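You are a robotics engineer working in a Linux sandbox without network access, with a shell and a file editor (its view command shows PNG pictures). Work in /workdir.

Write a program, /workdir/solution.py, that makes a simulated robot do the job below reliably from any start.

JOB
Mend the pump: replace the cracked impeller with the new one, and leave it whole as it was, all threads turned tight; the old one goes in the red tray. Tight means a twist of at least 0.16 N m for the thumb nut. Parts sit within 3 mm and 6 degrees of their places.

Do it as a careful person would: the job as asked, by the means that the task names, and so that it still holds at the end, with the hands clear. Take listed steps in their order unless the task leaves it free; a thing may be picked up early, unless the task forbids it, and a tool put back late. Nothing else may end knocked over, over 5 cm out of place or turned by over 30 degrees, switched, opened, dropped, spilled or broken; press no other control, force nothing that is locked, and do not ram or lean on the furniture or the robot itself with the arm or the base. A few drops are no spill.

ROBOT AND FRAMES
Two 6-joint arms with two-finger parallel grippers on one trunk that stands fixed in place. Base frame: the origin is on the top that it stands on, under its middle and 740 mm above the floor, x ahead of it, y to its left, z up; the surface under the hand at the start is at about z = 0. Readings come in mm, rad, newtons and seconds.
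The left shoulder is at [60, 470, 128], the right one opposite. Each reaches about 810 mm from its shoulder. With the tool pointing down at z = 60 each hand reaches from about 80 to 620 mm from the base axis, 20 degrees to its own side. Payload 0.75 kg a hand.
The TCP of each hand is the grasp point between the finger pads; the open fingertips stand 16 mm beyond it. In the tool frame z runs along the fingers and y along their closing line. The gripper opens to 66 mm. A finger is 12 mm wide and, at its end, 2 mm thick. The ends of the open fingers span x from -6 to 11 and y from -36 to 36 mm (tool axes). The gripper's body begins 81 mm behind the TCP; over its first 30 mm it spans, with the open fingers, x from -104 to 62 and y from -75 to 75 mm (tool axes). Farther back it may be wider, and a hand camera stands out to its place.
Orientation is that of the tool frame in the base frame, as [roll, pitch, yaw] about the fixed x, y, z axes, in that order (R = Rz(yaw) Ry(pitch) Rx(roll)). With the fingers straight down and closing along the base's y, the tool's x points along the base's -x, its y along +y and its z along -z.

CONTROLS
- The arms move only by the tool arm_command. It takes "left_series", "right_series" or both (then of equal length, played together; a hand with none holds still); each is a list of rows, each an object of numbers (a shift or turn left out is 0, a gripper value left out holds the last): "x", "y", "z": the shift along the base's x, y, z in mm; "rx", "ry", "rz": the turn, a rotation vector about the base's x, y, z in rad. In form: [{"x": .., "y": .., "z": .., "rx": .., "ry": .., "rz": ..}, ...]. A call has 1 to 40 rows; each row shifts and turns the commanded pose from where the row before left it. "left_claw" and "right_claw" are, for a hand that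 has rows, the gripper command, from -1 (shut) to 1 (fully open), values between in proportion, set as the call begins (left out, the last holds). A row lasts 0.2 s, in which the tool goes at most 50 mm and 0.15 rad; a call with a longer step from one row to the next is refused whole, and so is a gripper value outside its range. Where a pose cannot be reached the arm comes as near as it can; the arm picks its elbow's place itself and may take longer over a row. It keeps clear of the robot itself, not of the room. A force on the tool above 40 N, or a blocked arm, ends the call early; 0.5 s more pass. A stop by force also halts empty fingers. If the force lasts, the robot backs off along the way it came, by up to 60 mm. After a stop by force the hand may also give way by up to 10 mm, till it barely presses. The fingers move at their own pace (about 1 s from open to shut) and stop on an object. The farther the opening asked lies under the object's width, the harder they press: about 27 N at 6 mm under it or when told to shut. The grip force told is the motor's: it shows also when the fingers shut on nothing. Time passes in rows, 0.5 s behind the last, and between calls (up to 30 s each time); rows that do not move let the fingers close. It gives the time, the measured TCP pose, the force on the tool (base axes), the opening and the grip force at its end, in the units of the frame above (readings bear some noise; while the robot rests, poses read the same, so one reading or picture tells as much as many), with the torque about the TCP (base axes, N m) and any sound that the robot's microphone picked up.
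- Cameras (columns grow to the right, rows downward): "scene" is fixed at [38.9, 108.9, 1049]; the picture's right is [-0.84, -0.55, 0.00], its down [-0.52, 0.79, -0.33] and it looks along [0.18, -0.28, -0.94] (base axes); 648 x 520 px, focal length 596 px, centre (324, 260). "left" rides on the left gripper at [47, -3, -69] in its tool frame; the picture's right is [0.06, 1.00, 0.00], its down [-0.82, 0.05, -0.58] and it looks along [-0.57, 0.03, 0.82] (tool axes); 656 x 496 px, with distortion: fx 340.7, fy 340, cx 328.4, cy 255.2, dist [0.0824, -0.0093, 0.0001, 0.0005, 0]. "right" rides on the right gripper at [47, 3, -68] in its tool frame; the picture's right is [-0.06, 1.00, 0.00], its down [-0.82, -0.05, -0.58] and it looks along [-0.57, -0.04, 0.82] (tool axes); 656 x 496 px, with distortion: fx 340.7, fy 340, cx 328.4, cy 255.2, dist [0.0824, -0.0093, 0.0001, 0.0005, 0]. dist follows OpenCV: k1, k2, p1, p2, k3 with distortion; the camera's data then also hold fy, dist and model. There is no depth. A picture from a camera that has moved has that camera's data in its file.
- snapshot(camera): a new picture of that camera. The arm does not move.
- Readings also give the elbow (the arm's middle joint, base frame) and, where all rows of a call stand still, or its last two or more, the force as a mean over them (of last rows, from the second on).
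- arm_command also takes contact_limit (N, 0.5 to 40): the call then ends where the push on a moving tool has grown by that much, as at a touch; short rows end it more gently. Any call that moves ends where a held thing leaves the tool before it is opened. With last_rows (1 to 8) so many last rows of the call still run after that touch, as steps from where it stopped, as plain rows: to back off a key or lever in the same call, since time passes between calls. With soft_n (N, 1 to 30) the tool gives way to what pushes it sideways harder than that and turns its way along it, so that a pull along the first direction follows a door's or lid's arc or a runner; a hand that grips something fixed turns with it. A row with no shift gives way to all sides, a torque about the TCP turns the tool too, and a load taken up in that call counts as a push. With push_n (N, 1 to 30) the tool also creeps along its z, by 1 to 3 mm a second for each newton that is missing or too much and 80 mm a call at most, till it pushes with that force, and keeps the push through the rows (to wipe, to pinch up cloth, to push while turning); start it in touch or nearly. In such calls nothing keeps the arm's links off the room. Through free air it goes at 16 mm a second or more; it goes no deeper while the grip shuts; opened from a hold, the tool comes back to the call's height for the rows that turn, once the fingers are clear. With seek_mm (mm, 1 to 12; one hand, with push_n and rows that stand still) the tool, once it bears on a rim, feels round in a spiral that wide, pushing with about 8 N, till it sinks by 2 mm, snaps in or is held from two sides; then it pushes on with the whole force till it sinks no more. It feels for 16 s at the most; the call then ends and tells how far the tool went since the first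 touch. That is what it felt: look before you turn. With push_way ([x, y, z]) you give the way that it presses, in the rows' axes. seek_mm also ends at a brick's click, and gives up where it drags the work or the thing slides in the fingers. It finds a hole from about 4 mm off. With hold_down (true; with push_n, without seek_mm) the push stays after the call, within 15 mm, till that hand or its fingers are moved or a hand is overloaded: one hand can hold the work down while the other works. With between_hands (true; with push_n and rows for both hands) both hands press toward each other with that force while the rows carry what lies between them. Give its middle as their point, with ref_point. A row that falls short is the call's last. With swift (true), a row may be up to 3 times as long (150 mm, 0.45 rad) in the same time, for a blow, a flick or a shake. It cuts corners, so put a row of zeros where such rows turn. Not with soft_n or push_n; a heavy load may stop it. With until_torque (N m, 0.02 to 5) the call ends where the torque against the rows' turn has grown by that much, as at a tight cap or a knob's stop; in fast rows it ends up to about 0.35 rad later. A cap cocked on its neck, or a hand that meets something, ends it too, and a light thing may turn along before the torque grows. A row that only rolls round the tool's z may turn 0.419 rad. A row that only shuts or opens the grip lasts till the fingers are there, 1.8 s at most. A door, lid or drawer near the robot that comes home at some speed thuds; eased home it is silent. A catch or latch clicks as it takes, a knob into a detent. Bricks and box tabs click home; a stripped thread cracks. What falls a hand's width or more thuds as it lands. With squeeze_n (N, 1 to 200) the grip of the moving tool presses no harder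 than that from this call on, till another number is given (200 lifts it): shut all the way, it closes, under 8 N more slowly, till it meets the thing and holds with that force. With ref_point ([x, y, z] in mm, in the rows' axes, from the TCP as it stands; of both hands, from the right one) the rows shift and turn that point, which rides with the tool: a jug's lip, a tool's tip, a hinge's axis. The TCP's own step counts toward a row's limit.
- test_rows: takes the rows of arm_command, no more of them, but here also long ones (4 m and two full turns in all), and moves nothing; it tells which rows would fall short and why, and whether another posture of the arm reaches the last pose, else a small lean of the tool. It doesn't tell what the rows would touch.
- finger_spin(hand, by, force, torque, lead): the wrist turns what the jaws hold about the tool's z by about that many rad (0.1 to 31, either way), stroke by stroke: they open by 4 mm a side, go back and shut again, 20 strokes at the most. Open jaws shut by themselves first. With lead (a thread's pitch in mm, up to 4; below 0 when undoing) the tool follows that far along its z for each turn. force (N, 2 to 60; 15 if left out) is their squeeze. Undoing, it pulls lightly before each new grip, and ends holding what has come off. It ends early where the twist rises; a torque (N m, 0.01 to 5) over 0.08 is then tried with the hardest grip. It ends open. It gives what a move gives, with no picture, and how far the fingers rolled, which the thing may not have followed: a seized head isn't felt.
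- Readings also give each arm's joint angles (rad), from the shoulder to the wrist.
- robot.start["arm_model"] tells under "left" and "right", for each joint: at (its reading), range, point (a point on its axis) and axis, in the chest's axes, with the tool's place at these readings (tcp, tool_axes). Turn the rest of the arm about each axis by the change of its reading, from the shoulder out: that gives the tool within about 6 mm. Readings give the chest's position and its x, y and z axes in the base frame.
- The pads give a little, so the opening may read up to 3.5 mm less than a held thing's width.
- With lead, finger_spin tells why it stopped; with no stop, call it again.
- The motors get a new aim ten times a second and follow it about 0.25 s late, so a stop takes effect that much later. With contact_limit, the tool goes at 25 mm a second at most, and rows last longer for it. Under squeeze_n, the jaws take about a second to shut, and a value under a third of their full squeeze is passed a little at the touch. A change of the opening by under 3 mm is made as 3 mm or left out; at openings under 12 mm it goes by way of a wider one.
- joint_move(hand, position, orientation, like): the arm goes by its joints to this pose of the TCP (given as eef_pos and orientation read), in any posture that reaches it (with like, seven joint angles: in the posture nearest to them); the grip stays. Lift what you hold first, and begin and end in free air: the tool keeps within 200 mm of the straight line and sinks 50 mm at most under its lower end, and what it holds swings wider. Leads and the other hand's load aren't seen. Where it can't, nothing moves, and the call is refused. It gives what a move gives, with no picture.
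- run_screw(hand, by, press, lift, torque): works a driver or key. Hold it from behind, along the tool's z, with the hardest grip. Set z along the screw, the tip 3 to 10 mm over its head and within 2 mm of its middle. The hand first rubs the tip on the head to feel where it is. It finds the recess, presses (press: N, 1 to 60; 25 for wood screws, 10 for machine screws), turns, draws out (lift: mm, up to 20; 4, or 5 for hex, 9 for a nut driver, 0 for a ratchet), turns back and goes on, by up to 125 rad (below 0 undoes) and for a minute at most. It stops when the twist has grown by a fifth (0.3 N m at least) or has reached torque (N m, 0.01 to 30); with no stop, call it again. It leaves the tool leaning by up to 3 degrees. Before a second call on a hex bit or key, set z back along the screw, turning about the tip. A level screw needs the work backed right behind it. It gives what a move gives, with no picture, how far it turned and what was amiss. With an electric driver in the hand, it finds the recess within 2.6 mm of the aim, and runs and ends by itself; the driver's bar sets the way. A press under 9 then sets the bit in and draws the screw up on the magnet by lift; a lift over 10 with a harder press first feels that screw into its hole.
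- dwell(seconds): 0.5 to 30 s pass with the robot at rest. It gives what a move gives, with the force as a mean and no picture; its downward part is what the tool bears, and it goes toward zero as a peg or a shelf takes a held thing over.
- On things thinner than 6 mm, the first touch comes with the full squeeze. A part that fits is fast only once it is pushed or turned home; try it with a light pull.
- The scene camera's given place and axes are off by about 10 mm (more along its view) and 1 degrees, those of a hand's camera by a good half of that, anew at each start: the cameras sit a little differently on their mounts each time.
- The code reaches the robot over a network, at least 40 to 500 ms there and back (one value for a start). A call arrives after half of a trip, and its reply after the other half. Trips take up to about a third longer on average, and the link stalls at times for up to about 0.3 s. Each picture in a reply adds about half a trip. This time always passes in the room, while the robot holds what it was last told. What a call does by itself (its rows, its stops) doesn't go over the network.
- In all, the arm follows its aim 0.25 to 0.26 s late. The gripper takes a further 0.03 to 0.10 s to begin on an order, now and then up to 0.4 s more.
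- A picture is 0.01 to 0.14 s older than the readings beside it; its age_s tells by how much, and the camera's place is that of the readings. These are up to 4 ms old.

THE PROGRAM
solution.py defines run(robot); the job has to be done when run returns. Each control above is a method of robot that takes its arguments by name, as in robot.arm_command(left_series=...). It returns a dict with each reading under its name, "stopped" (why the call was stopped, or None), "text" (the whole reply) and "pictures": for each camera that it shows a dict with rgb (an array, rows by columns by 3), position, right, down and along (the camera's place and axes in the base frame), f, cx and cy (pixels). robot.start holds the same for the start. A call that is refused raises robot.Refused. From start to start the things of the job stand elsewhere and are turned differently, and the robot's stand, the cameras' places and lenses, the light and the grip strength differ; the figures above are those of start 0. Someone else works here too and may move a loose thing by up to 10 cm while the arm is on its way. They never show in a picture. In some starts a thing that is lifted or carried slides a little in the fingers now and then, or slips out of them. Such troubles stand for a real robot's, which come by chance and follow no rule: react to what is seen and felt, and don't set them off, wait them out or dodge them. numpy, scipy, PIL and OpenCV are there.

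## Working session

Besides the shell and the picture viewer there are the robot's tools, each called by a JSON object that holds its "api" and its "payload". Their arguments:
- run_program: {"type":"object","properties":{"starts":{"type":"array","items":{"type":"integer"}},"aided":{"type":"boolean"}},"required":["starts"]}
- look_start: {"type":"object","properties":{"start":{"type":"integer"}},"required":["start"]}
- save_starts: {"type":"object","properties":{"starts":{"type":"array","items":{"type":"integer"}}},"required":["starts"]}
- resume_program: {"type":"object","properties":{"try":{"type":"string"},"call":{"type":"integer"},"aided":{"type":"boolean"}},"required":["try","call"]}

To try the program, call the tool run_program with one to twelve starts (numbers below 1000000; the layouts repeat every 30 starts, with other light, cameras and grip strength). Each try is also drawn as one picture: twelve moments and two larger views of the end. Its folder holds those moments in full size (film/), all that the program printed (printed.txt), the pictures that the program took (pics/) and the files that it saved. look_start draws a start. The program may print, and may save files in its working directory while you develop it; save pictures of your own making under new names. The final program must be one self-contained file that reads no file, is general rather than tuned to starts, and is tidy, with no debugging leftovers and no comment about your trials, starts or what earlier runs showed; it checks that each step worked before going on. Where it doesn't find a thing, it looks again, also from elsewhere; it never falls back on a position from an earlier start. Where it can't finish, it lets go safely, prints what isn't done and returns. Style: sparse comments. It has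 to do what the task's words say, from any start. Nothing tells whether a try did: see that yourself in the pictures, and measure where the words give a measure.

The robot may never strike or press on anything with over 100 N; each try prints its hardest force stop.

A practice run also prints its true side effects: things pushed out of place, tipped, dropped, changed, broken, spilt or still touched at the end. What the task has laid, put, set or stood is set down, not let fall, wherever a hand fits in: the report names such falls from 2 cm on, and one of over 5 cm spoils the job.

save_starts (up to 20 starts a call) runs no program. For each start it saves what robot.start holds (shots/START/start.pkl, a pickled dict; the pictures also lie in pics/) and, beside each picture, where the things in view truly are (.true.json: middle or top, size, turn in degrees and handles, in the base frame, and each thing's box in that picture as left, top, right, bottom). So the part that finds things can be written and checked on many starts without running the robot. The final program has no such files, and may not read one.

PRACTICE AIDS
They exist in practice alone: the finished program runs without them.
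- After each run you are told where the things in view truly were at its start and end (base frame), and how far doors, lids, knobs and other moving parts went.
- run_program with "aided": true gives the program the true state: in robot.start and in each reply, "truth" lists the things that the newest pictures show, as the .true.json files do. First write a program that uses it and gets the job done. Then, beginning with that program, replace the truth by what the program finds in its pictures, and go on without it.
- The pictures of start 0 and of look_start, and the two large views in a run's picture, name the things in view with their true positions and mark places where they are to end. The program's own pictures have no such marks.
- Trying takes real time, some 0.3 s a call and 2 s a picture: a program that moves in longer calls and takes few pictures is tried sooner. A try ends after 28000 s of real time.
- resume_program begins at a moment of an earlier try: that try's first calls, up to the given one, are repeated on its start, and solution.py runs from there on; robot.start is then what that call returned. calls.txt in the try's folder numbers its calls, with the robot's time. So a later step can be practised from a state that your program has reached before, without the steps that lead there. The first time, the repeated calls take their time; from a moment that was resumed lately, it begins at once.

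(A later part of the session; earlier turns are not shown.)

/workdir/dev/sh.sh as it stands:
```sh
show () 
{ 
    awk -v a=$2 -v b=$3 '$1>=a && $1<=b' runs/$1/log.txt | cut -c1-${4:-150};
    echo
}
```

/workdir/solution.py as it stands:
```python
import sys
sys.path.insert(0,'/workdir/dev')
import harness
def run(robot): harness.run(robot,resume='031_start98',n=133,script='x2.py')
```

```bash
cd /workdir && . dev/sh.sh; show 033_start98 0 500 120 | grep -E '##|!!|dip|hold_down|grip$|insert|push_home'
```

```text
133  270   hold_down
139  286    dip 8.0 z 86.7 push 2.5 op 66.0
140  287    dip 5.0 z 86.1 push 7.4 op 66.0
141  288    dip 4.1 z 85.2 push 7.6 op 66.0
142  289    dip 4.0 z 85.0 push 10.9 op 66.0
143  290    dip 2.0 z 84.5 push 12.1 op 66.0
144  291    dip 2.0 z 84.6 push 12.2 op 66.0
145  292    dip 2.0 z 84.4 push 15.0 op 66.0
155  306 ## drain_p[251,12,49]/-89/0 shaft_c[246,12,96]/-89/0
155  306   grip
157  308    dip -2.0 z 106.2 push -4.0 op 13.6
158  308 ## drain_p[251,12,49]/-89/0 shaft_c[246,12,96]/-89/0
159  310    dip -2.0 z 106.7 push -0.9 op 13.6
160  310 ## drain_p[251,12,49]/-89/0 shaft_c[246,12,98]/-89/0
161  311    dip -2.0 z 108.6 push -1.5 op 13.6
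162  311 ## drain_p[251,12,49]/-89/0 shaft_c[246,12,98]/-89/0
163  312    dip -2.0 z 110.4 push -1.0 op 13.6
164  312 ## drain_p[251,12,49]/-89/0 shaft_c[246,11,100]/-89/0
165  314    dip -2.0 z 112.7 push -0.6 op 13.6
166  314 ## drain_p[251,12,49]/-89/0 shaft_c[246,12,102]/-89/1
167  315    dip -2.0 z 113.7 push -1.2 op 13.6
168  315 ## drain_p[251,12,49]/-89/0 shaft_c[247,13,105]/-89/1
169  316    dip -2.0 z 118.0 push -1.4 op 13.6
170  316 ## drain_p[251,12,49]/-89/0 shaft_c[247,13,107]/-89/1
171  317    dip -2.0 z 118.4 push -1.1 op 13.6
172  317 ## drain_p[251,12,49]/-89/0 shaft_c[247,12,108]/-89/1
173  319    dip -2.0 z 123.3 push -1.0 op 13.6
174  319 ## drain_p[251,12,49]/-89/0 shaft_c[247,13,113]/-89/2
175  320    dip -2.0 z 123.3 push -1.9 op 13.6
176  320 ## drain_p[251,12,49]/-89/0 shaft_c[247,12,113]/-89/2
177  321    dip -2.0 z 125.2 push -1.7 op 13.6
178  321 ## drain_p[251,12,49]/-89/0 shaft_c[247,12,115]/-89/2
179  322    dip -2.0 z 127.2 push 0.4 op 13.6
180  322 ## drain_p[251,12,49]/-89/0 shaft_c[247,13,117]/-89/2
181  324    dip -2.0 z 128.8 push -1.9 op 13.6
182  324 ## drain_p[251,12,49]/-89/0 shaft_c[247,13,118]/-89/3
183  325    dip -2.0 z 129.5 push -2.4 op 13.6
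184  325 ## drain_p[251,12,49]/-89/0 shaft_c[246,12,119]/-89/2
185  325 ## drain_p[251,12,49]/-89/0 shaft_c[246,12,119]/-89/2
186  326    dip -20.0 z 149.8 push -1.4 op 13.6
191  335   insert
197  341    dip 7.2 z 110.6 push 0.3 op 13.6
198  342    dip 3.0 z 108.2 push 2.6 op 13.6
199  342   push_home
200  344    dip 5.0 z 107.6 push 4.6 op 13.6
201  345    dip 5.0 z 107.3 push 9.4 op 13.6
202  346 !! arm_command ['heard: snap']
202  346    dip 4.1 z 106.5 push 15.3 op 13.6
206  350   hold_down
212  366    dip 8.0 z 86.0 push 4.0 op 66.0
213  367    dip 5.0 z 85.6 push 7.3 op 66.0
214  368    dip 4.2 z 85.0 push 9.7 op 66.0
215  369    dip 2.7 z 84.7 push 10.7 op 66.0
216  370    dip 2.1 z 84.1 push 15.0 op 66.0
223  381 ## drain_p[251,11,49]/-89/0 shaft_c[246,11,96]/-89/0
223  381   grip
225  384    dip -2.0 z 106.7 push -4.4 op 13.6
226  384 ## drain_p[251,11,49]/-89/0 shaft_c[246,11,96]/-89/0
227  385    dip -2.0 z 106.7 push -5.5 op 13.6
228  385 ## drain_p[251,11,49]/-89/0 shaft_c[246,11,96]/-89/0
229  387    dip -2.0 z 106.8 push -7.9 op 13.6
230  387 ## drain_p[251,11,49]/-89/0 shaft_c[246,11,96]/-89/0
231  388    dip -2.0 z 106.8 push -9.7 op 13.6
232  388 ## drain_p[251,11,49]/-89/0 shaft_c[246,11,96]/-89/1
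233  389    dip -2.0 z 106.9 push -8.6 op 13.6
234  389 ## drain_p[251,11,49]/-89/0 shaft_c[246,10,96]/-89/1
235  390    dip -2.0 z 106.9 push -9.4 op 13.6
236  390 ## drain_p[251,10,49]/-89/0 shaft_c[245,10,96]/-89/1
237  392    dip -2.0 z 107.0 push -8.7 op 13.6
238  392 ## drain_p[251,10,49]/-89/0 shaft_c[245,10,96]/-89/1
239  393    dip -2.0 z 107.0 push -12.3 op 13.6
240  393 ## drain_p[251,10,49]/-89/0 shaft_c[245,10,96]/-89/1
241  394    dip -2.0 z 107.1 push -10.9 op 13.6
242  394 ## drain_p[250,10,49]/-89/0 shaft_c[245,10,96]/-89/1
243  395    dip -2.0 z 107.2 push -13.1 op 13.6
244  395 ## drain_p[250,10,49]/-89/0 shaft_c[245,9,96]/-89/1
245  396    dip -2.0 z 107.1 push -13.3 op 13.6
246  396 ## drain_p[250,9,49]/-89/0 shaft_c[244,9,96]/-89/1
247  398    dip -2.0 z 107.3 push -15.3 op 13.6
248  398 ## drain_p[250,9,49]/-89/0 shaft_c[244,9,96]/-89/1
249  399    dip -2.0 z 107.6 push -16.5 op 13.6
250  399 ## drain_p[250,9,49]/-89/1 shaft_c[244,9,96]/-89/1
251  400    dip -2.0 z 107.8 push -16.4 op 13.6
252  400 ## drain_p[249,9,49]/-89/1 shaft_c[244,8,96]/-88/1
253  400 ## drain_p[249,9,49]/-89/1 shaft_c[243,8,96]/-88/1
254  402    dip -20.0 z 107.8 push -19.1 op 13.6
260  412 ## the pump comes up with the shaft cap
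260  412 ## end; real 256 s, pictures 43 todo 7
```

```bash
cd /workdir && . dev/sh.sh; show 031_start98 133 153 150 | grep -v check_hold; show 031_start109 132 147 150 | grep -v check_hold; show 031_start95 131 140 150 | grep -v check_hold;  show 031_start114 124 135 150 | grep -v check_hold; sed -n 146,152p runs/031_start98/calls.txt
```

```text
133  270    match cover [ 259.5 -444.6    2.2] yaw -144 sc 0.93 share 0.21 pump_co[265,-428,28]/-145/0
133  270 == take off shaft cap
133  270   approach
134  277    travel [236.3  -3.5 151.9] err [-0.9  0.5  7.8  0.8 -0.   0. ] push -1.5
135  277    look r sc 0.83 [236.3  -2.8  -0.1] yaw -88.2 tilt 0.1 tcp [237.1  -4.  144.1] drain_p[251,12,49]/-89/0
135  277    measure shaft cap sc 0.95 0.58 believed 0.00 shaft_c[246,12,96]/-89/0
136  279    move [236.2  -2.8 131.9] err [ 1.  -0.2  6.8  0.6 -0.5  0. ] push 1.1
138  281    settle 2 [ 1.  -0.2  6.8  0.6 -0.5  0. ] -> [ 0.3  0.5  5.1  0.5 -0.2  0. ]
139  284    move [236.2  -2.8 107.9] err [-0.5 -0.2 -4.  -0.1  0.2  0. ] push 0.9
140  284    look r sc 0.79 [236.1  -2.9  -0. ] yaw -88.3 tilt 0.1 tcp [236.6  -2.7 111.9] drain_p[251,12,49]/-89/0
140  284    measure shaft cap sc 0.90 -0.56 believed 0.00 shaft_c[246,12,96]/-89/0
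147  291    settle 7 [-0.6 -0.3 -3.9 -0.1  0.2  0. ] -> [ 0.2  0.3  1.9  0.5  0.  -0.1]
148  292   grip
149  294   lift
150  295    dip -18.0 z 106.6 push -9.6 op 12.9
151  296    move [235.4  -3.4 106.5] err [ 0.2  0.2 -0.3  0.1  0.  -0.1] push -6.6
151  296   release
153  299 ## Trouble: the pump comes up with the shaft cap.
153  299   recover
153  299   back_off

132  255    match cover [260.4 443.4   1.7] yaw -52 sc 0.97 share 0.22 pump_co[253,442,28]/-52/0
132  255 == take off shaft cap
132  255   approach
133  261    travel [179.4  51.2 151.9] err [-2.2  0.5  2.6 -0.7  0.2 -0.1] push 0.5
134  261    look l sc 0.88 [179.1  50.6  -0.3] yaw -119.1 tilt 0.0 tcp [181.5  50.7 149.3] drain_p[178,49,49]/-119/0
134  261    measure shaft cap sc 0.86 0.75 believed 0.00 shaft_c[173,51,96]/-119/0
135  263    move [179.   50.6 131.7] err [ 1.1  0.2  2.2 -0.1 -0.3  0.3] push 2.1
136  265    move [179.   50.6 107.7] err [-1.1 -0.7  0.9 -0.3  0.3  0.1] push 1.2
137  265    look l sc 0.87 [178.8  50.3   0.2] yaw -119.0 tilt 0.1 tcp [180.   51.1 106.8] drain_p[178,49,49]/-119/0
137  265    measure shaft cap sc 0.82 -0.37 believed 0.00 shaft_c[173,51,96]/-119/0
141  268    settle 4 [-1.4 -0.8  1.4 -0.2  0.2 -0. ] -> [ 0.  -0.8  1.9 -0.2 -0.   0.1]
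142  269   grip
143  271   lift
144  272    dip -18.0 z 109.4 push -8.0 op 14.0
145  273    move [178.1  51.4 106.5] err [ 0.2  0.4  0.2  0.1 -0.  -0.1] push 6.4
145  273   release
147  275 ## Trouble: the pump comes up with the shaft cap.
147  275   recover
147  275   back_off

131  256    match cover [395.9  88.1   0.3] yaw -68 sc 0.93 share 0.22 pump_co[403,95,28]/-69/0
131  256 == take off shaft cap
131  256   approach
132  260    travel [241.6  65.4 152.2] err [-1.1 -0.6 -0.3 -0.3  0.1 -0.1] push 1.3
133  260    look l sc 0.80 [241.4  64.7   0.3] yaw -85.7 tilt 0.0 tcp [242.6  65.9 152.5] drain_p[255,71,49]/-87/0
133  260    measure shaft cap sc 0.74 0.38 believed 0.00 shaft_c[249,71,96]/-87/0
134  262    move [241.4  64.6 132.3] err [-0.3  0.  -2.   0.2  0.1  0.1] push 1.2
135  265    move [241.4  64.6 108.3] err [ 0.6  0.6 -1.4  0.2  0.1  0.2] push 1.5
136  265    look l sc 0.79 [241.6  64.3   0.4] yaw -85.6 tilt 0.0 tcp [240.7  64.1 109.7] drain_p[255,71,49]/-87/0
136  265    measure shaft cap sc 0.81 -0.93 believed 0.00 shaft_c[249,71,96]/-87/0
137  266   grip
138  268   lift
139  268 !! arm_command ['heard: pop']
139  268    dip -18.0 z 125.7 push 0.1 op 13.5
140  268    look l sc 0.77 [241.6  64.4  -0.1] yaw -85.7 tilt 0.0 tcp [241.3  64.6 125.7] drain_p[255,71,49]/-87/0
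140  268   spot [140. -32.]
140  268   carry

124  299    match cover [340.1 514.3  -0.4] yaw 28 sc 0.94 share 0.22 pump_co[336,513,28]/29/0
124  299 == take off shaft cap
124  299   approach
125  307    travel [171.2  88.5 150.7] err [-1.7 -1.4  0.6 -0.3  0.1 -0.1] push -0.1
126  307    look l sc 0.82 [171.8  89.    0. ] yaw -55.8 tilt 0.0 tcp [172.9  89.9 150.1] drain_p[173,94,49]/-55/0
126  307    measure shaft cap sc 0.71 0.93 believed 0.00 shaft_c[169,91,96]/-55/0
127  309    move [171.8  89.  132. ] err [ 0.4  1.   1.5 -0.4 -0.2  0. ] push 1.5
128  311    move [171.8  89.  108. ] err [-1.1  0.   1.1 -0.1 -0.1  0.1] push 1.0
129  311    look l sc 0.75 [171.4  88.5   0.3] yaw -56.0 tilt 0.0 tcp [172.9  89.  106.9] drain_p[173,94,49]/-55/0
129  311    measure shaft cap sc 0.87 -0.84 believed 0.00 shaft_c[169,91,96]/-55/0
131  315    settle 2 [-1.5 -0.5  1.3 -0.1 -0.1 -0. ] -> [-0.2 -0.6 -0.4  0.6  0.  -0. ]
132  316   grip
133  318   lift
134  319 !! arm_command ['heard: pop']
134  319    dip -18.0 z 125.6 push -0.1 op 13.4
135  319    look l sc 0.77 [171.6  88.7  -0.2] yaw -55.9 tilt 0.0 tcp [171.8  88.4 125.7] drain_p[173,94,49]/-55/0
135  319   spot [308. 104.]
135  319   carry

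146 290.4 s arm_command
147 291.3 s arm_command
148 292.3 s arm_command
149 294.0 s arm_command
150 294.9 s arm_command
151 296.0 s arm_command
152 296.9 s arm_command
```

```bash
cd /workdir; ls; ls dev dev/src; wc -l dev/src/*; cat dev/sh.sh; cat dev/build.py
```

```text
dev
pics
runs
shots
solution.py
start0
dev:
T21.pkl
__pycache__
a.png
an1.py
an10.py
an11.py
an12.py
an13.py
an14.py
an15.py
an16.py
an2.py
an20.py
an21.py
an22.py
an23.py
an24.py
an25.py
an26.py
an3.py
an4.py
an5.py
an6.py
an7.py
an8.py
an9.py
arm.py
b.png
ba.py
build.py
ed.py
fing.py
fing2.py
fing3.py
harness.py
head.py
kin.py
lv.py
main.py
model0.py
model1.py
par.pkl
par1.pkl
pv.py
rec.py
s1.png
sh.sh
sheet.py
src
tab.py
turns.py
vis.py
x1.py
x2.py
zoom.py

dev/src:
a_geometry.py
b_vision.py
c_arm.py
d_job.py
  181 dev/src/a_geometry.py
  263 dev/src/b_vision.py
  291 dev/src/c_arm.py
  744 dev/src/d_job.py
 1479 total
show () 
{ 
    awk -v a=$2 -v b=$3 '$1>=a && $1<=b' runs/$1/log.txt | cut -c1-${4:-150};
    echo
}
import sys,glob
src=''.join(open(f).read() for f in sorted(glob.glob('/workdir/dev/src/*.py')))
open('/workdir/dev/main.py','w').write(src)
mode=sys.argv[1] if len(sys.argv)>1 else 'none'
if mode=='clean': open('/workdir/solution.py','w').write(src)
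elif mode=='dev':
    open('/workdir/solution.py','w').write("import sys\nsys.path.insert(0,'/workdir/dev')\nimport harness\ndef run(robot): harness.run(robot,%s)\n"%','.join(sys.argv[2:]))
```

```bash
cd /workdir; cat dev/src/a_geometry.py dev/src/b_vision.py
```

```text
"""Replace the pump's cracked impeller.

Poses are 4x4 matrices in mm. Things are located by fitting their outlines to the edges in a
picture; every grasp and fit is aimed by the hand camera and checked afterwards.
"""
import itertools
import re
from contextlib import suppress
from functools import cached_property

import cv2
import numpy as np
from scipy.spatial.transform import Rotation


class Trouble(Exception):
    """A step did not work out."""


# ---------------------------------------------------------------- geometry

UP = np.array([0., 0., 1.])
DOWN = np.diag([-1., 1., -1.])


def turn(vector):
    return Rotation.from_rotvec(vector).as_matrix()


def rz(angle):
    return turn(UP * angle)


def pose(p=(0, 0, 0), R=np.eye(3)):
    T = np.eye(4)
    T[:3, :3], T[:3, 3] = R, p
    return T


def inv(T):
    return pose(-T[:3, :3].T @ T[:3, 3], T[:3, :3].T)


def apply(T, points):
    return np.asarray(points, float) @ T[:3, :3].T + T[:3, 3]


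def raised(T, dz):
    return pose(UP * dz) @ T


def gap(A, B):
    return np.r_[A[:3, 3] - B[:3, 3], Rotation.from_matrix(A[:3, :3] @ B[:3, :3].T).as_rotvec()]


def apart(A, B):
    return np.hypot(*(A - B)[:2, 3])


def unit(v):
    return v / np.maximum(np.linalg.norm(v, axis=-1, keepdims=True), 1e-9)


def swing(a, b):
    """The least rotation that takes direction a to direction b."""
    axis = np.cross(a, b)
    return turn(unit(axis) * np.arctan2(np.linalg.norm(axis), np.dot(a, b)))


def tilt(T):
    return np.arccos(np.clip(T[2, 2], -1, 1))


def yaw(T):
    R = swing(T[:3, 2], UP) @ T[:3, :3]
    return np.arctan2(R[1, 0], R[0, 0])


def upright(T):
    return pose(T[:3, 3], rz(yaw(T)))


def wrap(angle):
    return (angle + np.pi) % (2 * np.pi) - np.pi


# ---------------------------------------------------------------- shapes

def ring(r, x=0., n=32):
    a = np.arange(n) * 2 * np.pi / n
    r *= 1 + (n > 12) * (np.pi / n) ** 2 / 3
    return np.c_[x + r * np.cos(a), r * np.sin(a)]


def rect(x0, x1, y0, y1):
    return np.array([[x0, y0], [x1, y0], [x1, y1], [x0, y1]], float)


def lozenge(big, small, d):
    a = np.arccos((big - small) / d)
    end, side = np.linspace(-a, a, 11), np.linspace(a, np.pi - a, 7)
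    half = np.r_[np.c_[d + small * np.cos(end), small * np.sin(end)], big * np.c_[np.cos(side), np.sin(side)]]
    return np.r_[half, -half]


class Solid:
    """A convex prism.

    edges: b, t, s for its bottom, top and side edges where they form the silhouette, in capitals
    for creases too. dark: 1 if it is darker than what lies behind it, -1 if brighter.
    """

    def __init__(self, polygon, z0, z1, edges='bts', dark=0, top=None, hides=True):
        n = len(polygon)
        i = np.arange(n)
        j = (i + 1) % n
        V = np.r_[np.c_[polygon, np.full(n, z0)], np.c_[polygon if top is None else top, np.full(n, z1)]]
        self.corners, self.dark, self.hides = V, dark, hides
        self.normals = np.r_[unit(np.cross(V[j] - V[i], V[i + n] - V[i])), [-UP, UP]]
        self.depths = (self.normals * V[np.r_[i, 0, n]]).sum(1)
        kinds = dict(b=(i, j, i, i * 0 + n), t=(i + n, j + n, i, i * 0 + n + 1), s=(i, i + n, i, (i - 1) % n))
        self.edges = np.concatenate([np.c_[np.transpose(kinds[k.lower()]), np.full(n, k.isupper())] for k in edges])

    def moved(self, T):
        new = object.__new__(Solid)
        normals = self.normals @ T[:3, :3].T
        vars(new).update(vars(self), corners=apply(T, self.corners), normals=normals,
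                         depths=self.depths + normals @ T[:3, 3])
        return new


def moved(shape, T):
    return [solid.moved(T) for solid in shape]


def blank(shape):
    """The same shape without edges: it only hides what is behind it."""
    shape = moved(shape, pose())
    for solid in shape:
        solid.edges = solid.edges[:0]
    return shape


def circle(r, z, dark=0, x=0.):
    return Solid(ring(r, x), z - .05, z, 'T', dark, hides=False)


def fingers(opening, length=41.3):
    shape = []
    for side in (-1, 1):
        def section(back):
            y = sorted(side * (opening / 2 + np.array([.1007 * back, 1.62 + .446 * back])))
            return rect(-1.8 - .362 * back, 8.15 + .201 * back, *y)
        shape.append(Solid(section(length), 16 - length, 16, 'ts', 1, top=section(0)))
    return shape


STUD_X, STUD_TOP, SHAFT_TOP = 52., 91.5, 97.
THREAD = 6.2
PITCH = 1.

PUMP = [Solid(rect(-69.7, 69.7, -39.6, 39.6), 3, 6.8, 'bt'),
        Solid(rect(-31.7, 31.7, -25.9, 25.9), 11, 40.2, 'Ts'),
        Solid(rect(-20.8, 20.8, 25.9, 37.2), 11.7, 41.2),
        Solid(rect(-22, 22, -26.4, -25.9), 15.9, 35.3, hides=False),
        Solid(ring(26.8), 50.9, 71.8, 'bs'),
        Solid(ring(7.9, n=24), 20, 50, 's').moved(pose([8, 0, 63.1], turn([-np.pi / 2, 0, 0]))),
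        circle(25.9, 72.2, 1), circle(24.5, 72.2, -1), circle(23.6, 72.1, 1),
        Solid(ring(2.65, n=16), 72, 95.8, 'ts'),
        Solid(rect(-59, 59, -8.5, 8.5), 65.5, 71.3)]
for stud in (-STUD_X, STUD_X):
    PUMP += [Solid(ring(5.1, stud, 6), 4, 65.5, 's'), Solid(ring(2.95, stud, 16), 72, 90.6, 'ts')]
COVER = [Solid(lozenge(28.4, 9.4, STUD_X), 0, 6), Solid(ring(20.9), 6, 36.5, 'Ts'),
         Solid(ring(11.1), 36.5, 52, 's'), Solid(ring(11.6), 52.4, 54.4, 'ts'), circle(8.3, 56.3, 1),
         circle(3.7, 6.05, x=-STUD_X), circle(3.7, 6.05, x=STUD_X)]
NUT = [Solid(ring(7.6), 0, 19.7, 'bs', 1), Solid(ring(13.7), 19.7, 29, dark=1),
       Solid(ring(13.7), 29, 30.4, 'ts', 1, top=ring(13))]
CAP = [Solid(ring(7.5), 0, 13.2)]
IMPELLER = [Solid(ring(21), 0, 1.5), Solid(ring(7.15), 12, 30.4, 'Ts'), circle(3.27, 30.6, 1)]
TRAY = np.array([130., 120.])
TRAY_FLOOR = 4.


# ---------------------------------------------------------------- vision

CELL = 4.
GRID = np.stack(np.meshgrid(np.arange(-120, 560, CELL), np.arange(-520, 520, CELL), indexing='ij'), -1)


def far(T):
    return np.linalg.norm(GRID - T[:2, 3], axis=2)


def hidden(shape, eye, points, margin):
    out = np.zeros(len(points), bool)
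    for solid in shape:
        if solid.hides:
            rate = (points - eye) @ solid.normals.T
            t = (solid.depths - margin - solid.normals @ eye) / np.where(abs(rate) < 1e-9, 1e-9, rate)
            out |= np.where(rate < 0, t, 0).max(1) < np.where(rate >= 0, t, 1).min(1).clip(max=1)
    return out


class Picture:
    """A camera picture. pose places the camera; screen holds what blocks its view, in camera axes."""

    def __init__(self, data):
        self.rgb = np.ascontiguousarray(data['rgb'][:, :, :3])
        self.size = np.array(self.rgb.shape[1::-1])
        self.focal = np.array([data['f'], data.get('fy', data['f'])])
        self.centre = np.array([data['cx'], data['cy']]) - .5
        self.dist = np.array(data.get('dist', np.zeros(5)), float)
        axes = np.column_stack([data['right'], data['down'], data['along']])
        self.pose = pose(data['position'], Rotation.from_matrix(axes).as_matrix())
        self.tone = np.log(cv2.GaussianBlur(self.rgb.astype(np.float32), (0, 0), .7) + 40)
        self.screen = []
        self.maps = {}

    def project(self, points):
        z = np.maximum(points[..., 2], 1.)
        x, y = points[..., 0] / z, points[..., 1] / z
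        k1, k2, p1, p2, k3 = self.dist
        r = np.minimum(x * x + y * y, 2.5)
        g = 1 + r * (k1 + r * (k2 + r * k3))
        return np.stack([x * g + 2 * p1 * x * y + p2 * (r + 2 * x * x),
                         y * g + p1 * (r + 2 * y * y) + 2 * p2 * x * y], -1) * self.focal + self.centre

    def shows(self, points, uv):
        return (points[..., 2] > 15) & (uv > 3).all(-1) & (uv < self.size - 4).all(-1)

    def rays(self, uv):
        flat = (np.asarray(uv, float).reshape(-1, 1, 2) - self.centre) / self.focal
        flat = cv2.undistortPoints(flat, np.eye(3), self.dist).reshape(-1, 2)
        return np.c_[flat, np.ones(len(flat))]

    def ground(self, uv, z):
        rays, eye = self.rays(uv) @ self.pose[:3, :3].T, self.pose[:3, 3]
        return eye + rays * (z - eye[2]) / np.minimum(rays[:, 2:], -.05)

    @staticmethod
    def sample(image, uv, how=cv2.INTER_LINEAR):
        return cv2.remap(image, uv.astype(np.float32), None, how, borderMode=cv2.BORDER_REPLICATE)

    @cached_property
    def slopes(self):
        gx, gy = (cv2.Sobel(self.tone, cv2.CV_32F, *d, scale=.125) for d in ((1, 0), (0, 1)))
        best = (gx * gx + gy * gy).argmax(2)[..., None]
        return np.take_along_axis(gx, best, 2)[..., 0], np.take_along_axis(gy, best, 2)[..., 0]

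    @cached_property
    def colours(self):
        """Masks by colour, with the pale table as white."""
        log = np.log(cv2.GaussianBlur(self.rgb.astype(np.float32), (0, 0), 1) + 6)
        light = log.mean(2)
        paleness = light - 3 * np.maximum(np.ptp(log, axis=2) - .3, 0)
        r, g, b = np.moveaxis(log - np.median(log[paleness >= np.percentile(paleness, 70)], axis=0), 2, 0)
        light, hue = (r + g + b) / 3, np.hypot(r - g, g - b)
        smooth = cv2.blur(np.hypot(*self.slopes), (3, 3)) < .022
        masks = dict(red=(r - g > .4) & (r - g > 2 * (g - b)) & (light > -1.7),
                     brown=(r - g > .15) & (g - b > .15) & (r - g < 2 * (g - b)) & (light < -.25),
                     blue=(b - r > .11) & (g - r > .01) & (b - g > .01) & ((light > -.9) | (b - r > .45)),
                     green=(g - r > .25) & (g - b > .2),
                     black=(light < -.65) & (hue < .3),
                     table=(hue < .13) & (light > -.85) & smooth)
        return {name: mask.astype(np.uint8) for name, mask in masks.items()}

    def silhouette(self, shape):
        mask = np.zeros(self.rgb.shape[:2], np.uint8)
        for solid in shape:
            points = np.r_[solid.corners, solid.corners[solid.edges[:, :2]].mean(1)]
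            cv2.fillConvexPoly(mask, cv2.convexHull(self.project(points).astype(np.int32)), 1)
        return mask

    @property
    def unscreened(self):
        return cv2.erode(1 - self.silhouette(self.screen), np.ones((9, 9), np.uint8))

    def plan(self, colour, z=0.):
        """Seen from above: which cells of the grid are in view, and which of them have this colour."""
        points = apply(inv(self.pose), np.dstack([GRID, np.full(GRID.shape[:2], z)]))
        uv = self.project(points)
        seen = self.shows(points, uv) & (self.sample(self.unscreened, uv, cv2.INTER_NEAREST) > 0)
        seen &= np.hypot(points[..., 0], points[..., 1]) < 1.4 * points[..., 2]
        return seen, seen & (self.sample(self.colours[colour] * np.float32(1), uv) > .6)

    def blobs(self, colour, z, least, most):
        """Places of the patches of one colour whose area, in mm2 across the line of sight, is in range."""
        mask = cv2.morphologyEx(self.colours[colour] & self.unscreened, cv2.MORPH_CLOSE, np.ones((3, 3), np.uint8))
        count, _, stats, middles = cv2.connectedComponentsWithStats(mask)
        if count < 2:
            return []
        places = self.ground(middles[1:], z)
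        local = apply(inv(self.pose), places)
        areas = stats[1:, cv2.CC_STAT_AREA] * local[:, 2] ** 3 / np.linalg.norm(local, axis=1) / self.focal.prod()
        return list(places[(areas > least) & (areas < most) & (stats[1:, cv2.CC_STAT_AREA] > 12)])

    def share(self, colour, shape, T):
        """How much of a shape's silhouette has this colour."""
        mask = self.silhouette(moved(shape, inv(self.pose) @ T)) & self.unscreened
        return (mask & self.colours[colour]).sum() / max(mask.sum(), 1)

    def clutter(self, points, shape):
        """The shares of these points that are seen against something other than table or shape, and unseen."""
        known = cv2.dilate(self.silhouette(moved(shape, inv(self.pose))), np.ones((15, 15), np.uint8))
        points = apply(inv(self.pose), points)[None]
        uv = self.project(points)
        seen = self.shows(points, uv) & (self.sample(self.unscreened & ~known, uv, cv2.INTER_NEAREST) > 0)
        return np.mean(seen & (self.sample(self.colours['table'], uv, cv2.INTER_NEAREST) == 0)), np.mean(~seen)

    def outline(self, shape, T, spacing=4.):
        """Visible edge points of a shape at T (camera axes): points, pixels, outward normals, contrast signs."""
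        eye, rows = inv(T)[:3, 3], []
        for solid in (solid for solid in shape if len(solid.edges)):
            front = solid.normals @ eye > solid.depths
            a, b = front[solid.edges[:, 2]], front[solid.edges[:, 3]]
            keep = (a != b) | (a & b & (solid.edges[:, 4] > 0))
            edges, rim = solid.edges[keep], (a != b)[keep]
            uv = self.project(apply(T, solid.corners))
            lengths = np.minimum(np.linalg.norm(uv[edges[:, 0]] - uv[edges[:, 1]], axis=1), 800)
            n = np.diff(np.floor(np.r_[0, np.cumsum(lengths)] / spacing + .5)).astype(int)
            e = np.repeat(np.arange(len(edges)), n)
            t = (np.arange(len(e)) - np.repeat(np.cumsum(n) - n, n) + .5) / n[e]
            A, B = solid.corners[edges[e, 0]], solid.corners[edges[e, 1]]
            rows.append(np.c_[A + (B - A) * t[:, None], B - A,
                              solid.normals[edges[e, 2]] + solid.normals[edges[e, 3]], rim[e] * solid.dark])
        rows = np.concatenate(rows)
        local = apply(T, rows[:, :3])
        rows = rows[self.shows(local, self.project(local)) & ~hidden(self.screen, np.zeros(3), local, -.5)]
        rows = rows[~hidden(shape, eye, rows[:, :3], .25)]
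        uv = self.project(apply(T, rows[:, :3]))
        along = unit(self.project(apply(T, rows[:, :3] + .2 * unit(rows[:, 3:6]))) - uv)
        normals = along[:, ::-1] * [1, -1]
        outward = self.project(apply(T, rows[:, :3] + .2 * rows[:, 6:9])) - uv
        return rows[:, :3], uv, normals * np.where((outward * normals).sum(1) < 0, -1, 1)[:, None], rows[:, 9]

    def edges_across(self, uv, normals, dark, reach):
        """Offsets and weights of the strongest few edges along each normal."""
        d = np.arange(-reach - 1, reach + 1.01, .5)
        line, along = uv[:, None] + d[:, None] * normals[:, None], (normals[:, ::-1] * [-1, 1])[:, None]
        profile = sum(self.sample(self.tone, line + k * along) for k in (-1.3, 0, 1.3)) / 3
        change = profile[:, 2:] - profile[:, :-2]
        light = change.mean(2)
        strength = np.hypot(light, 1.5 * np.linalg.norm(change - light[..., None], axis=2))
        strength[dark[:, None] * light < 0] = 0
        a, b, c = strength[:, :-2], strength[:, 1:-1], strength[:, 2:]
        peaks = np.where((b > a) & (b >= c) & (b > .012), b, 0)
        offsets = np.where(peaks > 0, d[2:-2] + .25 * (a - c) / np.minimum(a - 2 * b + c, -1e-9), 0)
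        best = np.argsort(-peaks, 1)[:, :4]
        peaks = np.take_along_axis(peaks, best, 1)
        weights = peaks ** 2 / (peaks ** 2 + .04 ** 2) * np.sqrt(peaks / np.maximum(peaks[:, :1], 1e-9))
        return np.take_along_axis(offsets, best, 1), weights

    def fit(self, shape, T, spread, pivot, reaches=(10, 6, 4, 3)):
        """Refine T to the edges; spread is how far it may shift and turn in the axes of pivot.

        Returns the share of the outline that found an edge, and the pose.
        """
        start, back, x = inv(self.pose) @ T @ pivot, inv(pivot), np.zeros(6)
        stiffness, probes = 1 / np.array(spread, float) ** 2, np.diag([.05, .05, .05, 1e-3, 1e-3, 1e-3])

        def placed(x):
            return start @ pose(x[:3], turn(x[3:])) @ back

        for reach in reaches:
            points, uv, normals, dark = self.outline(shape, placed(x))
            if len(points) < 12:
                return 0., T
            offsets, weights = self.edges_across(uv, normals, dark, reach)
            x0 = x
            J = np.column_stack([((self.project(apply(placed(x0 + h), points)) - uv) * normals).sum(1) / h.sum()
                                 for h in probes])
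            for width in np.geomspace(.45 * reach, max(.15 * reach, .6), 8):
                misses = offsets - (J @ (x - x0))[:, None]
                votes = weights * np.exp(-.5 * (misses / width) ** 2)
                total = votes.sum(1)
                trust = total / (total + .15) / (6 * width ** 2)
                miss = (votes * misses).sum(1) / (total + 1e-9)
                x = x + np.linalg.solve(J.T @ (J * trust[:, None]) + np.diag(stiffness),
                                        J.T @ (trust * miss) - stiffness * x)
        return float(np.mean(total > .25)), self.pose @ placed(x)

    def edge_maps(self, cell):
        if cell not in self.maps:
            gx, gy = self.slopes
            size = np.hypot(gx, gy) + 1e-6
            strength, (w, h), maps = size ** 2 / (size ** 2 + .025 ** 2), self.size // cell, []
            for a in np.arange(16) * np.pi / 8:
                match = np.maximum((gx * np.cos(a) + gy * np.sin(a)) / size, 0).astype(np.float32)
                edge = cv2.dilate(strength * cv2.pow(match, 8), np.ones((cell + 1, cell + 1), np.uint8))
                edge = cv2.resize(edge[:h * cell, :w * cell], (w, h), interpolation=cv2.INTER_AREA)
                maps.append(cv2.GaussianBlur(edge, (0, 0), .7))
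            maps += [np.maximum(maps[k], maps[k + 8]) for k in range(8)]
            self.maps[cell] = np.array([m - .6 * cv2.blur(m, (9, 9)) for m in maps])
        return self.maps[cell]

    def seek(self, shape, guesses, radius, count, cell=2, level=False):
        """Slide each guess over the picture by up to radius pixels; returns the best few poses.

        level: slide it at its own height rather than across the line of sight.
        """
        n, found = int(radius / cell), []
        maps = np.pad(self.edge_maps(cell), ((0, 0), (n + 1, n + 1), (n + 1, n + 1)))
        for T in guesses:
            points, uv, normals, dark = self.outline(shape, inv(self.pose) @ T, 2.5 * cell)
            if len(points) < 12:
                continue
            way = np.round(np.arctan2(normals[:, 1], normals[:, 0]) * 8 / np.pi).astype(int)
            way = np.where(dark > 0, way % 16, np.where(dark < 0, (way + 8) % 16, 16 + way % 8))
            score = np.zeros((2 * n + 1, 2 * n + 1), np.float32)
            for k, (u, v) in zip(way, ((uv + .5) / cell).astype(int) + 1):
                score += maps[k, v:v + 2 * n + 1, u:u + 2 * n + 1]
            middle = apply(T, points.mean(0))
            local = apply(inv(self.pose), middle)
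            for _ in range(2):
                v, u = np.unravel_index(score.argmax(), score.shape)
                there = self.project(local) + (np.array([u, v]) - n) * cell
                there = self.ground(there, middle[2])[0] if level else apply(self.pose, self.rays(there)[0] * local[2])
                found.append((score[v, u] / (len(way) + 20), pose(there - middle) @ T))
                score[max(v - 3, 0):v + 4, max(u - 3, 0):u + 4] = -1
        return [T for _, T in sorted(found, key=lambda f: -f[0])[:count]]

    def best(self, shape, guesses, spread, pivot, reaches=(10, 6, 4, 3)):
        fits = [self.fit(shape, T, spread, pivot, reaches) for T in guesses]
        return max(fits, key=lambda f: f[0], default=(0., None))

    def tray(self, last=None):
        """Where the red tray is: a red rectangle of its size with no red around. Less will do where it last was."""
        seen, red = self.plan('red', 10.)
        cells, best = np.moveaxis(np.mgrid[-30:31, -30:31], 0, -1) * CELL, (1.3, None)
        likely = np.zeros(seen.shape) if last is None else np.exp(-.5 * (far(last) / 12) ** 2)

        def mean(image, mask):
            return cv2.filter2D(np.float32(image), -1, np.float32(mask / mask.sum()), borderType=cv2.BORDER_CONSTANT)

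        for angle in np.radians(np.arange(0, 180, 10)):
            beyond = (abs(cells @ rz(angle)[:2, :2]) - TRAY / 2).max(2)
            inside, band = beyond < -3, (beyond > 3) & (beyond < 18)
            score = .4 * likely + sum(mean(np.where(good, 1, -2 * seen), mask) / (.85 * mean(seen, mask) + .15)
                                      for good, mask in ((red, inside), (seen & ~red, band)))
            score *= np.minimum(mean(red, inside), mean(seen, band)) > .4 - .3 * likely
            at = np.unravel_index(score.argmax(), score.shape)
            if score[at] > best[0]:
                best = score[at], pose([*GRID[at], 0], rz(angle))
        return best[1]
```

```bash
cd /workdir; cat dev/src/c_arm.py
```

```text
# ---------------------------------------------------------------- arms

JOINTS = [0, 1, 3, 4, 5, 6]
SHOULDER, ROLL = 1, 5
SAG = np.radians([0, -.55, -.3, 0, -.1, 0])
FRICTION = np.radians([.17, 1.1, .55, .38, .38, .28])
SCATTER = np.radians([.07, .15, .17, .2, .13, .15])
ROLL_LIMIT = 2.8
STRETCH = 575.
PAD = np.array([0., 0., 10.])


def tool_pose(reply, side):
    return pose(reply[side + '_eef_pos'], Rotation.from_euler('xyz', reply[side + '_orientation']).as_matrix())


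class Arm:
    """One arm, steered in joint space with its sag, friction and reading errors allowed for."""

    def __init__(self, robot, side, sounds):
        start, model = robot.start, robot.start['arm_model'][side]
        chest = pose(start['chest position'], np.transpose(start['chest axes']))
        self.robot, self.side, self.sounds = robot, side, sounds
        self.signs = np.r_[np.ones(5), -np.sign(np.dot(model['axis'][-1], model['tool_axes'][2]))]
        self.zero, self.limits = np.array(model['at'])[JOINTS] * self.signs, np.array(model['range'])[JOINTS]
        self.points = apply(chest, np.array(model['point'])[JOINTS])
        self.axes = unit(np.array(model['axis'])[JOINTS] @ chest[:3, :3].T) * self.signs[:, None]
        self.home = chest @ pose(model['tcp'], Rotation.from_matrix(np.transpose(model['tool_axes'])).as_matrix())
        self.shoulder = self.points[SHOULDER]
        self.wrist = apply(inv(self.home), self.points[4])
        self.offset, self.shift, self.sights = np.zeros(6), np.zeros(3), []
        self.lag = np.c_[SAG, FRICTION]
        self.doubt = np.array([np.diag([.3 * f, .2 * f]) ** 2 for f in FRICTION])
        self.read(start)
        self.aim = self.q.copy()
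        self.camera = inv(tool_pose(start, side)) @ Picture(start['pictures'][side]).pose
        self.part = self.hold = self.grasp = None
        self.resting = self.adrift = False

    def fk(self, q):
        T, axes, points = np.eye(4), np.zeros((6, 3)), np.zeros((6, 3))
        for i, R in enumerate(turn(self.axes * (q - self.zero)[:, None])):
            axes[i], points[i] = T[:3, :3] @ self.axes[i], apply(T, self.points[i])
            T = T @ pose(self.points[i] - R @ self.points[i], R)
        T = T @ self.home
        return T, np.r_[np.cross(axes, T[:3, 3] - points).T, axes.T]

    def at(self, q=None):
        return pose(self.shift) @ self.fk((self.q if q is None else q) + self.offset)[0]

    def jacobian(self, q, point):
        T, J = self.fk(q + self.offset)
        J[:3] += np.cross(J[3:].T, T[:3, :3] @ point).T
        return J

    def ik(self, T, q):
        weight = np.array([1, 1, 1, 200, 200, 200.])
        for _ in range(40):
            F, J = self.fk(q + self.offset)
            miss, J = gap(T, pose(self.shift) @ F) * weight, J * weight[:, None]
            d = np.linalg.solve(J.T @ J + 4 * np.eye(6), J.T @ miss)
            q = q + d * min(1, .3 / max(abs(d).max(), 1e-9))
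            if abs(d).max() < 1e-5:
                break
        if np.linalg.norm(miss) > 1 or (q < self.limits[:, 0] + .04).any() or (q > self.limits[:, 1] - .04).any():
            raise Trouble(f'the {self.side} hand cannot reach {np.round(T[:3, 3])}')
        return q

    def read(self, reply):
        q = np.array(reply[self.side + '_joint angles'])[JOINTS] * self.signs
        T, J = self.fk(q)
        weight = np.array([1, 1, 1, 300, 300, 300.])
        J, miss = J * weight[:, None], gap(tool_pose(reply, self.side), T) * weight
        self.q = q + np.linalg.solve(J.T @ J + 1e4 * np.eye(6), J.T @ miss)
        self.opening, self.push = reply[self.side + '_opening'], reply[self.side + '_wrist_force'][2]
        self.twist = reply[self.side + '_torque'][2]
        self.listen(reply)

    def listen(self, reply):
        self.sounds += re.findall(r'\b(pop|snap)\b', reply['text'])

    def heading(self, p):
        return np.arctan2(*(p - self.shift - self.shoulder)[1::-1])

    def distance(self, p):
        return np.hypot(*(p - self.shoulder)[:2])

    def roll_of(self, T):
        return wrap(yaw(T @ pose(R=DOWN)) - self.heading(T[:3, 3]))

    def facing(self, p, roll=0., lean=0.):
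        """The tool at p, pointing down but for an outward lean."""
        return pose(p, rz(self.heading(np.array(p))) @ turn([0, -lean, 0]) @ rz(roll) @ DOWN)

    def lean_for(self, T):
        outward = np.cross(unit((T[:3, 3] - self.shoulder) * [1, 1, 0]), UP)
        for lean in np.arange(0, .9, .02):
            leaning = pose(T[:3, 3], turn(outward * lean) @ T[:3, :3])
            if np.linalg.norm(apply(leaning, self.wrist) - self.shift - self.shoulder) < STRETCH:
                break
        return lean, leaning

    def within_reach(self, T):
        return self.lean_for(T)[1]

    def send(self, aims, **options):
        rows, last = [], self.aim
        for aim in aims:
            d = gap(self.fk(aim)[0], self.fk(last)[0])
            most = .41 if abs(aim - last)[:ROLL].max() < 1e-9 else .147
            n = int(max(np.linalg.norm(d[:3]) / 49, np.linalg.norm(d[3:]) / most)) + 1
            rows += [dict(zip(('x', 'y', 'z', 'rx', 'ry', 'rz'), (d / n).tolist()))] * n
            last = aim
        for i in range(0, len(rows), 40):
            reply = self.robot.arm_command(**{self.side + '_series': rows[i:i + 40]}, **options)
            if reply['stopped']:
                break
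        self.read(reply)
        self.aim, self.resting = last.copy(), False
        if reply['stopped'] or 'out of reach' in reply['text']:
            self.aim, self.adrift = self.q.copy(), True
            raise Trouble(f'the {self.side} arm was stopped')

    def follow(self, path, free=True, rest=0, **options):
        """Go through joint poses, leading each joint by its friction; free moves refine that lead."""
        path = np.r_[[self.q], path]
        steps, sag, friction = np.diff(path, axis=0), *self.lag.T
        way = np.zeros_like(steps)
        for j in range(6):
            side, k = np.clip((self.aim - self.q - sag)[j] / friction[j], -1, 1), 0
            while k < len(steps):
                end = k + 1
                while end < len(steps) and steps[end, j] * steps[k, j] >= 0 and (steps[k, j] or not steps[end, j]):
                    end += 1
                run = steps[k:end, j].sum()
                side = np.sign(run) if abs(run) > .4 * SCATTER[j] else side
                way[k:end, j], k = side, end
        aims = list(path[1:] + sag + way * friction)
        self.send(aims + aims[-1:] * rest, **options)
        free = free and not self.adrift and abs(self.push) < 5
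        for j in np.flatnonzero(free * (abs(way[-1]) == 1) * (abs(self.q - path[0]) > 2 * SCATTER)):
            self.doubt[j, 0, 0] += (.03 * FRICTION[j] * (1 + 8 * abs(self.q - path[0])[:3].sum())) ** 2
            h, miss = np.array([1, way[-1, j]]), path[-1, j] - self.q[j]
            gain = self.doubt[j] @ h / (h @ self.doubt[j] @ h + 2 * SCATTER[j] ** 2)
            self.lag[j] += gain * np.clip(miss, -3 * SCATTER[j], 3 * SCATTER[j])
            self.doubt[j] -= np.outer(gain, h @ self.doubt[j])

    def line(self, T, q, speed):
        """Joint poses along an eased straight line, bent round the trunk where it would pass too near."""
        start = self.at(q)
        ends = np.array([start[:3, 3], T[:3, 3]])
        first, last = (rz(-self.heading(A[:3, 3])) @ A[:3, :3] for A in (start, T))
        spin = Rotation.from_matrix(last @ first.T).as_rotvec()
        clear = min(*np.hypot(*ends[:, :2].T), 160.)
        n = int(1.25 * max(np.linalg.norm(ends[1] - ends[0]) / (.2 * speed), np.linalg.norm(spin) / .11)) + 2
        path = []
        for t in np.arange(1, n + 1) / n:
            t -= .6 * np.sin(2 * np.pi * t) / (2 * np.pi)
            p = [1 - t, t] @ ends
            p[:2] *= max(clear / np.hypot(*p[:2]), 1)
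            q = self.ik(pose(p, rz(self.heading(p)) @ turn(t * spin) @ first), q)
            path.append(q)
        return path

    def move(self, T, speed=60., **options):
        self.follow(self.line(T, self.q, speed), **options)

    def travel(self, T, height, **options):
        """Go up to that height, roll, cross over and come down to T."""
        here, path = self.at(), [self.q]
        if here[2, 3] < height - 5:
            path += self.line(self.within_reach(raised(here, height - here[2, 3])), self.q, 140.)
        roll = self.roll_of(T) - self.roll_of(self.at(path[-1]))
        if abs(roll) > .5:
            n = int(abs(roll) / .38) + 1
            path += [path[-1] + np.eye(6)[ROLL] * roll * k / n for k in range(1, n + 1)]
        if T[2, 3] < height - 5:
            path += self.line(self.within_reach(raised(T, height - T[2, 3])), path[-1], 200.)
        self.follow(path[1:] + self.line(T, path[-1], 140.), rest=1, **options)

    def error(self, T, point=PAD):
        return gap(T @ pose(point), self.at() @ pose(point))

    def settle(self, T, point=PAD, side=.8, height=2., lean=.025, spin=.05, tries=8):
        """Correct the pose by small steps, each with the few joints that help most."""
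        allowed, stuck = np.array([side, side, height, lean, lean, spin]), np.zeros(6)
        for _ in range(tries):
            miss = self.error(T, point) / allowed
            if np.hypot(*miss[:2]) < 1 and abs(miss[2:]).max() < 1:
                return
            J, plans = self.jacobian(self.q, point) / allowed[:, None], []
            for use in list(itertools.product((False, True), repeat=6))[1:]:
                use, d = np.array(use), np.zeros(6)
                d[use] = np.linalg.lstsq(J[:, use], miss, rcond=None)[0]
                plans.append((((miss - J @ d) ** 2).sum() + .6 * ((J * SCATTER)[:, use] ** 2).sum(), d))
            start, d = self.q, min(plans, key=lambda plan: plan[0])[1]
            d += stuck * (stuck * d > 0)
            n = int(abs(d).max() / .014) + 1
            self.follow(start + d * np.arange(1, n + 1)[:, None] / n)
            stuck = .5 * d * (abs(self.q - start) < .3 * abs(d))

    def shoulder_turn(self, q, dz):
        return np.eye(6)[SHOULDER] * dz / self.jacobian(q, PAD)[2, SHOULDER]

    def dip(self, dz, pace=4):
        """Sink or press by the shoulder alone, so that no other joint slips."""
        down = self.shoulder_turn(self.q, -dz)
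        slack = self.q[SHOULDER] + self.lag[SHOULDER] @ [1, np.sign(down[SHOULDER])] - self.aim[SHOULDER]
        taut = self.aim + np.eye(6)[SHOULDER] * slack * (slack * down[SHOULDER] > 0)
        n = int(abs(dz) / pace) + 1
        self.send([taut + down * k / n for k in range(1, n + 1)])

    def poised(self, T, dz):
        """The pose from which a dip of dz ends at T."""
        q = self.ik(T, self.q)
        return self.at(q + self.shoulder_turn(q, dz))

    def relax(self):
        self.send([self.q + self.lag[:, 0]])

    def jaws(self, width):
        return {self.side + '_claw': float(np.clip(width / 33 - 1, -1, 1))}

    def open_to(self, width):
        self.send([self.aim] * 4, **self.jaws(width))

    def roll_to(self, angle, pace=.41, wait=0, **options):
        n = int(abs(angle - self.aim[ROLL]) / pace) + 1
        step = np.eye(6)[ROLL] * (angle - self.aim[ROLL]) / n
        self.send([self.aim] * wait + [self.aim + k * step for k in range(1, n + 1)], **options)

    def jump(self, q):
        """Go to joint angles q; unlike rows, this leaves no doubt where the motors are aimed."""
        T, like = self.fk(q)[0], np.insert(q * self.signs, 2, 0)
        self.read(self.robot.joint_move(hand=self.side, position=T[:3, 3].tolist(), like=like.tolist(),
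                                        orientation=Rotation.from_matrix(T[:3, :3]).as_euler('xyz').tolist()))
        self.aim, self.adrift = q.copy(), False

    def rest(self):
        if not self.resting:
            T = self.facing([self.shoulder[0] + 170, .94 * self.shoulder[1], 260])
            self.jump(self.ik(T, np.radians([10, -34, 115, 0, 100, 0])))
            self.resting = True

    def picture(self):
        reply = self.robot.snapshot(camera=self.side)
        self.listen(reply)
        picture = Picture(reply['pictures'][self.side])
        picture.joints = self.q
        return self.place(picture)

    def place(self, picture):
        picture.pose = self.at() @ self.camera
        picture.screen = moved(fingers(self.opening, 64.), inv(self.camera))
        if self.part:
            picture.screen += moved(self.part.shape, inv(self.camera) @ self.hold)
        return picture

    def calibrate(self, picture):
        """Find how the camera sits on the hand from the outline of the fingers."""
        tool, shape, picture.screen = self.at(), fingers(self.opening), []
        guesses = picture.seek(shape, [pose(picture.pose[:3, 2] * d) @ tool for d in (-12, -6, 0, 6, 12)], 50, 3)
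        score, T = picture.best(shape, guesses, (8, 8, 8, .008, .008, .008), pose(), (16, 8, 4, 3))
        if score > .7:
            self.camera = inv(T) @ picture.pose
        self.place(picture)
        return score

    def learn(self, epoch, T):
        """Estimate the joints' reading errors: the pump, seen at T, stands level and still on the table."""
        if self.sights and abs(self.q - self.sights[-1][1]).max() < .04:
            return
        self.sights = self.sights[-40:] + [(epoch, self.q, inv(self.at()) @ T)]
        for _ in range(3):
            H = np.eye(6) / np.radians(2.5) ** 2
            g, before = -H @ self.offset, None
            for epoch, q, seen in self.sights:
                T, J = self.at(q) @ seen, self.jacobian(q, seen[:3, 3])
                e = np.r_[T[:3, 3], -T[1, 2], T[0, 2], yaw(T)]
                terms = [(J[2:5], e[2:5], np.array([1.2, .006, .006]))]
                if before and before[0] == epoch:
                    change = np.r_[(e - before[2])[:2], wrap(e[5] - before[2][5])]
                    terms.append(((J - before[1])[[0, 1, 5]], change, np.array([1., 1., .006])))
                before = epoch, J, e
                for A, r, sigma in terms:
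                    A, r = A / sigma[:, None], r / sigma
                    weight = 1 / (1 + r @ r / 30)
                    H, g = H + weight * A.T @ A, g - weight * A.T @ r
            self.offset = self.offset + np.linalg.solve(H, g)
```

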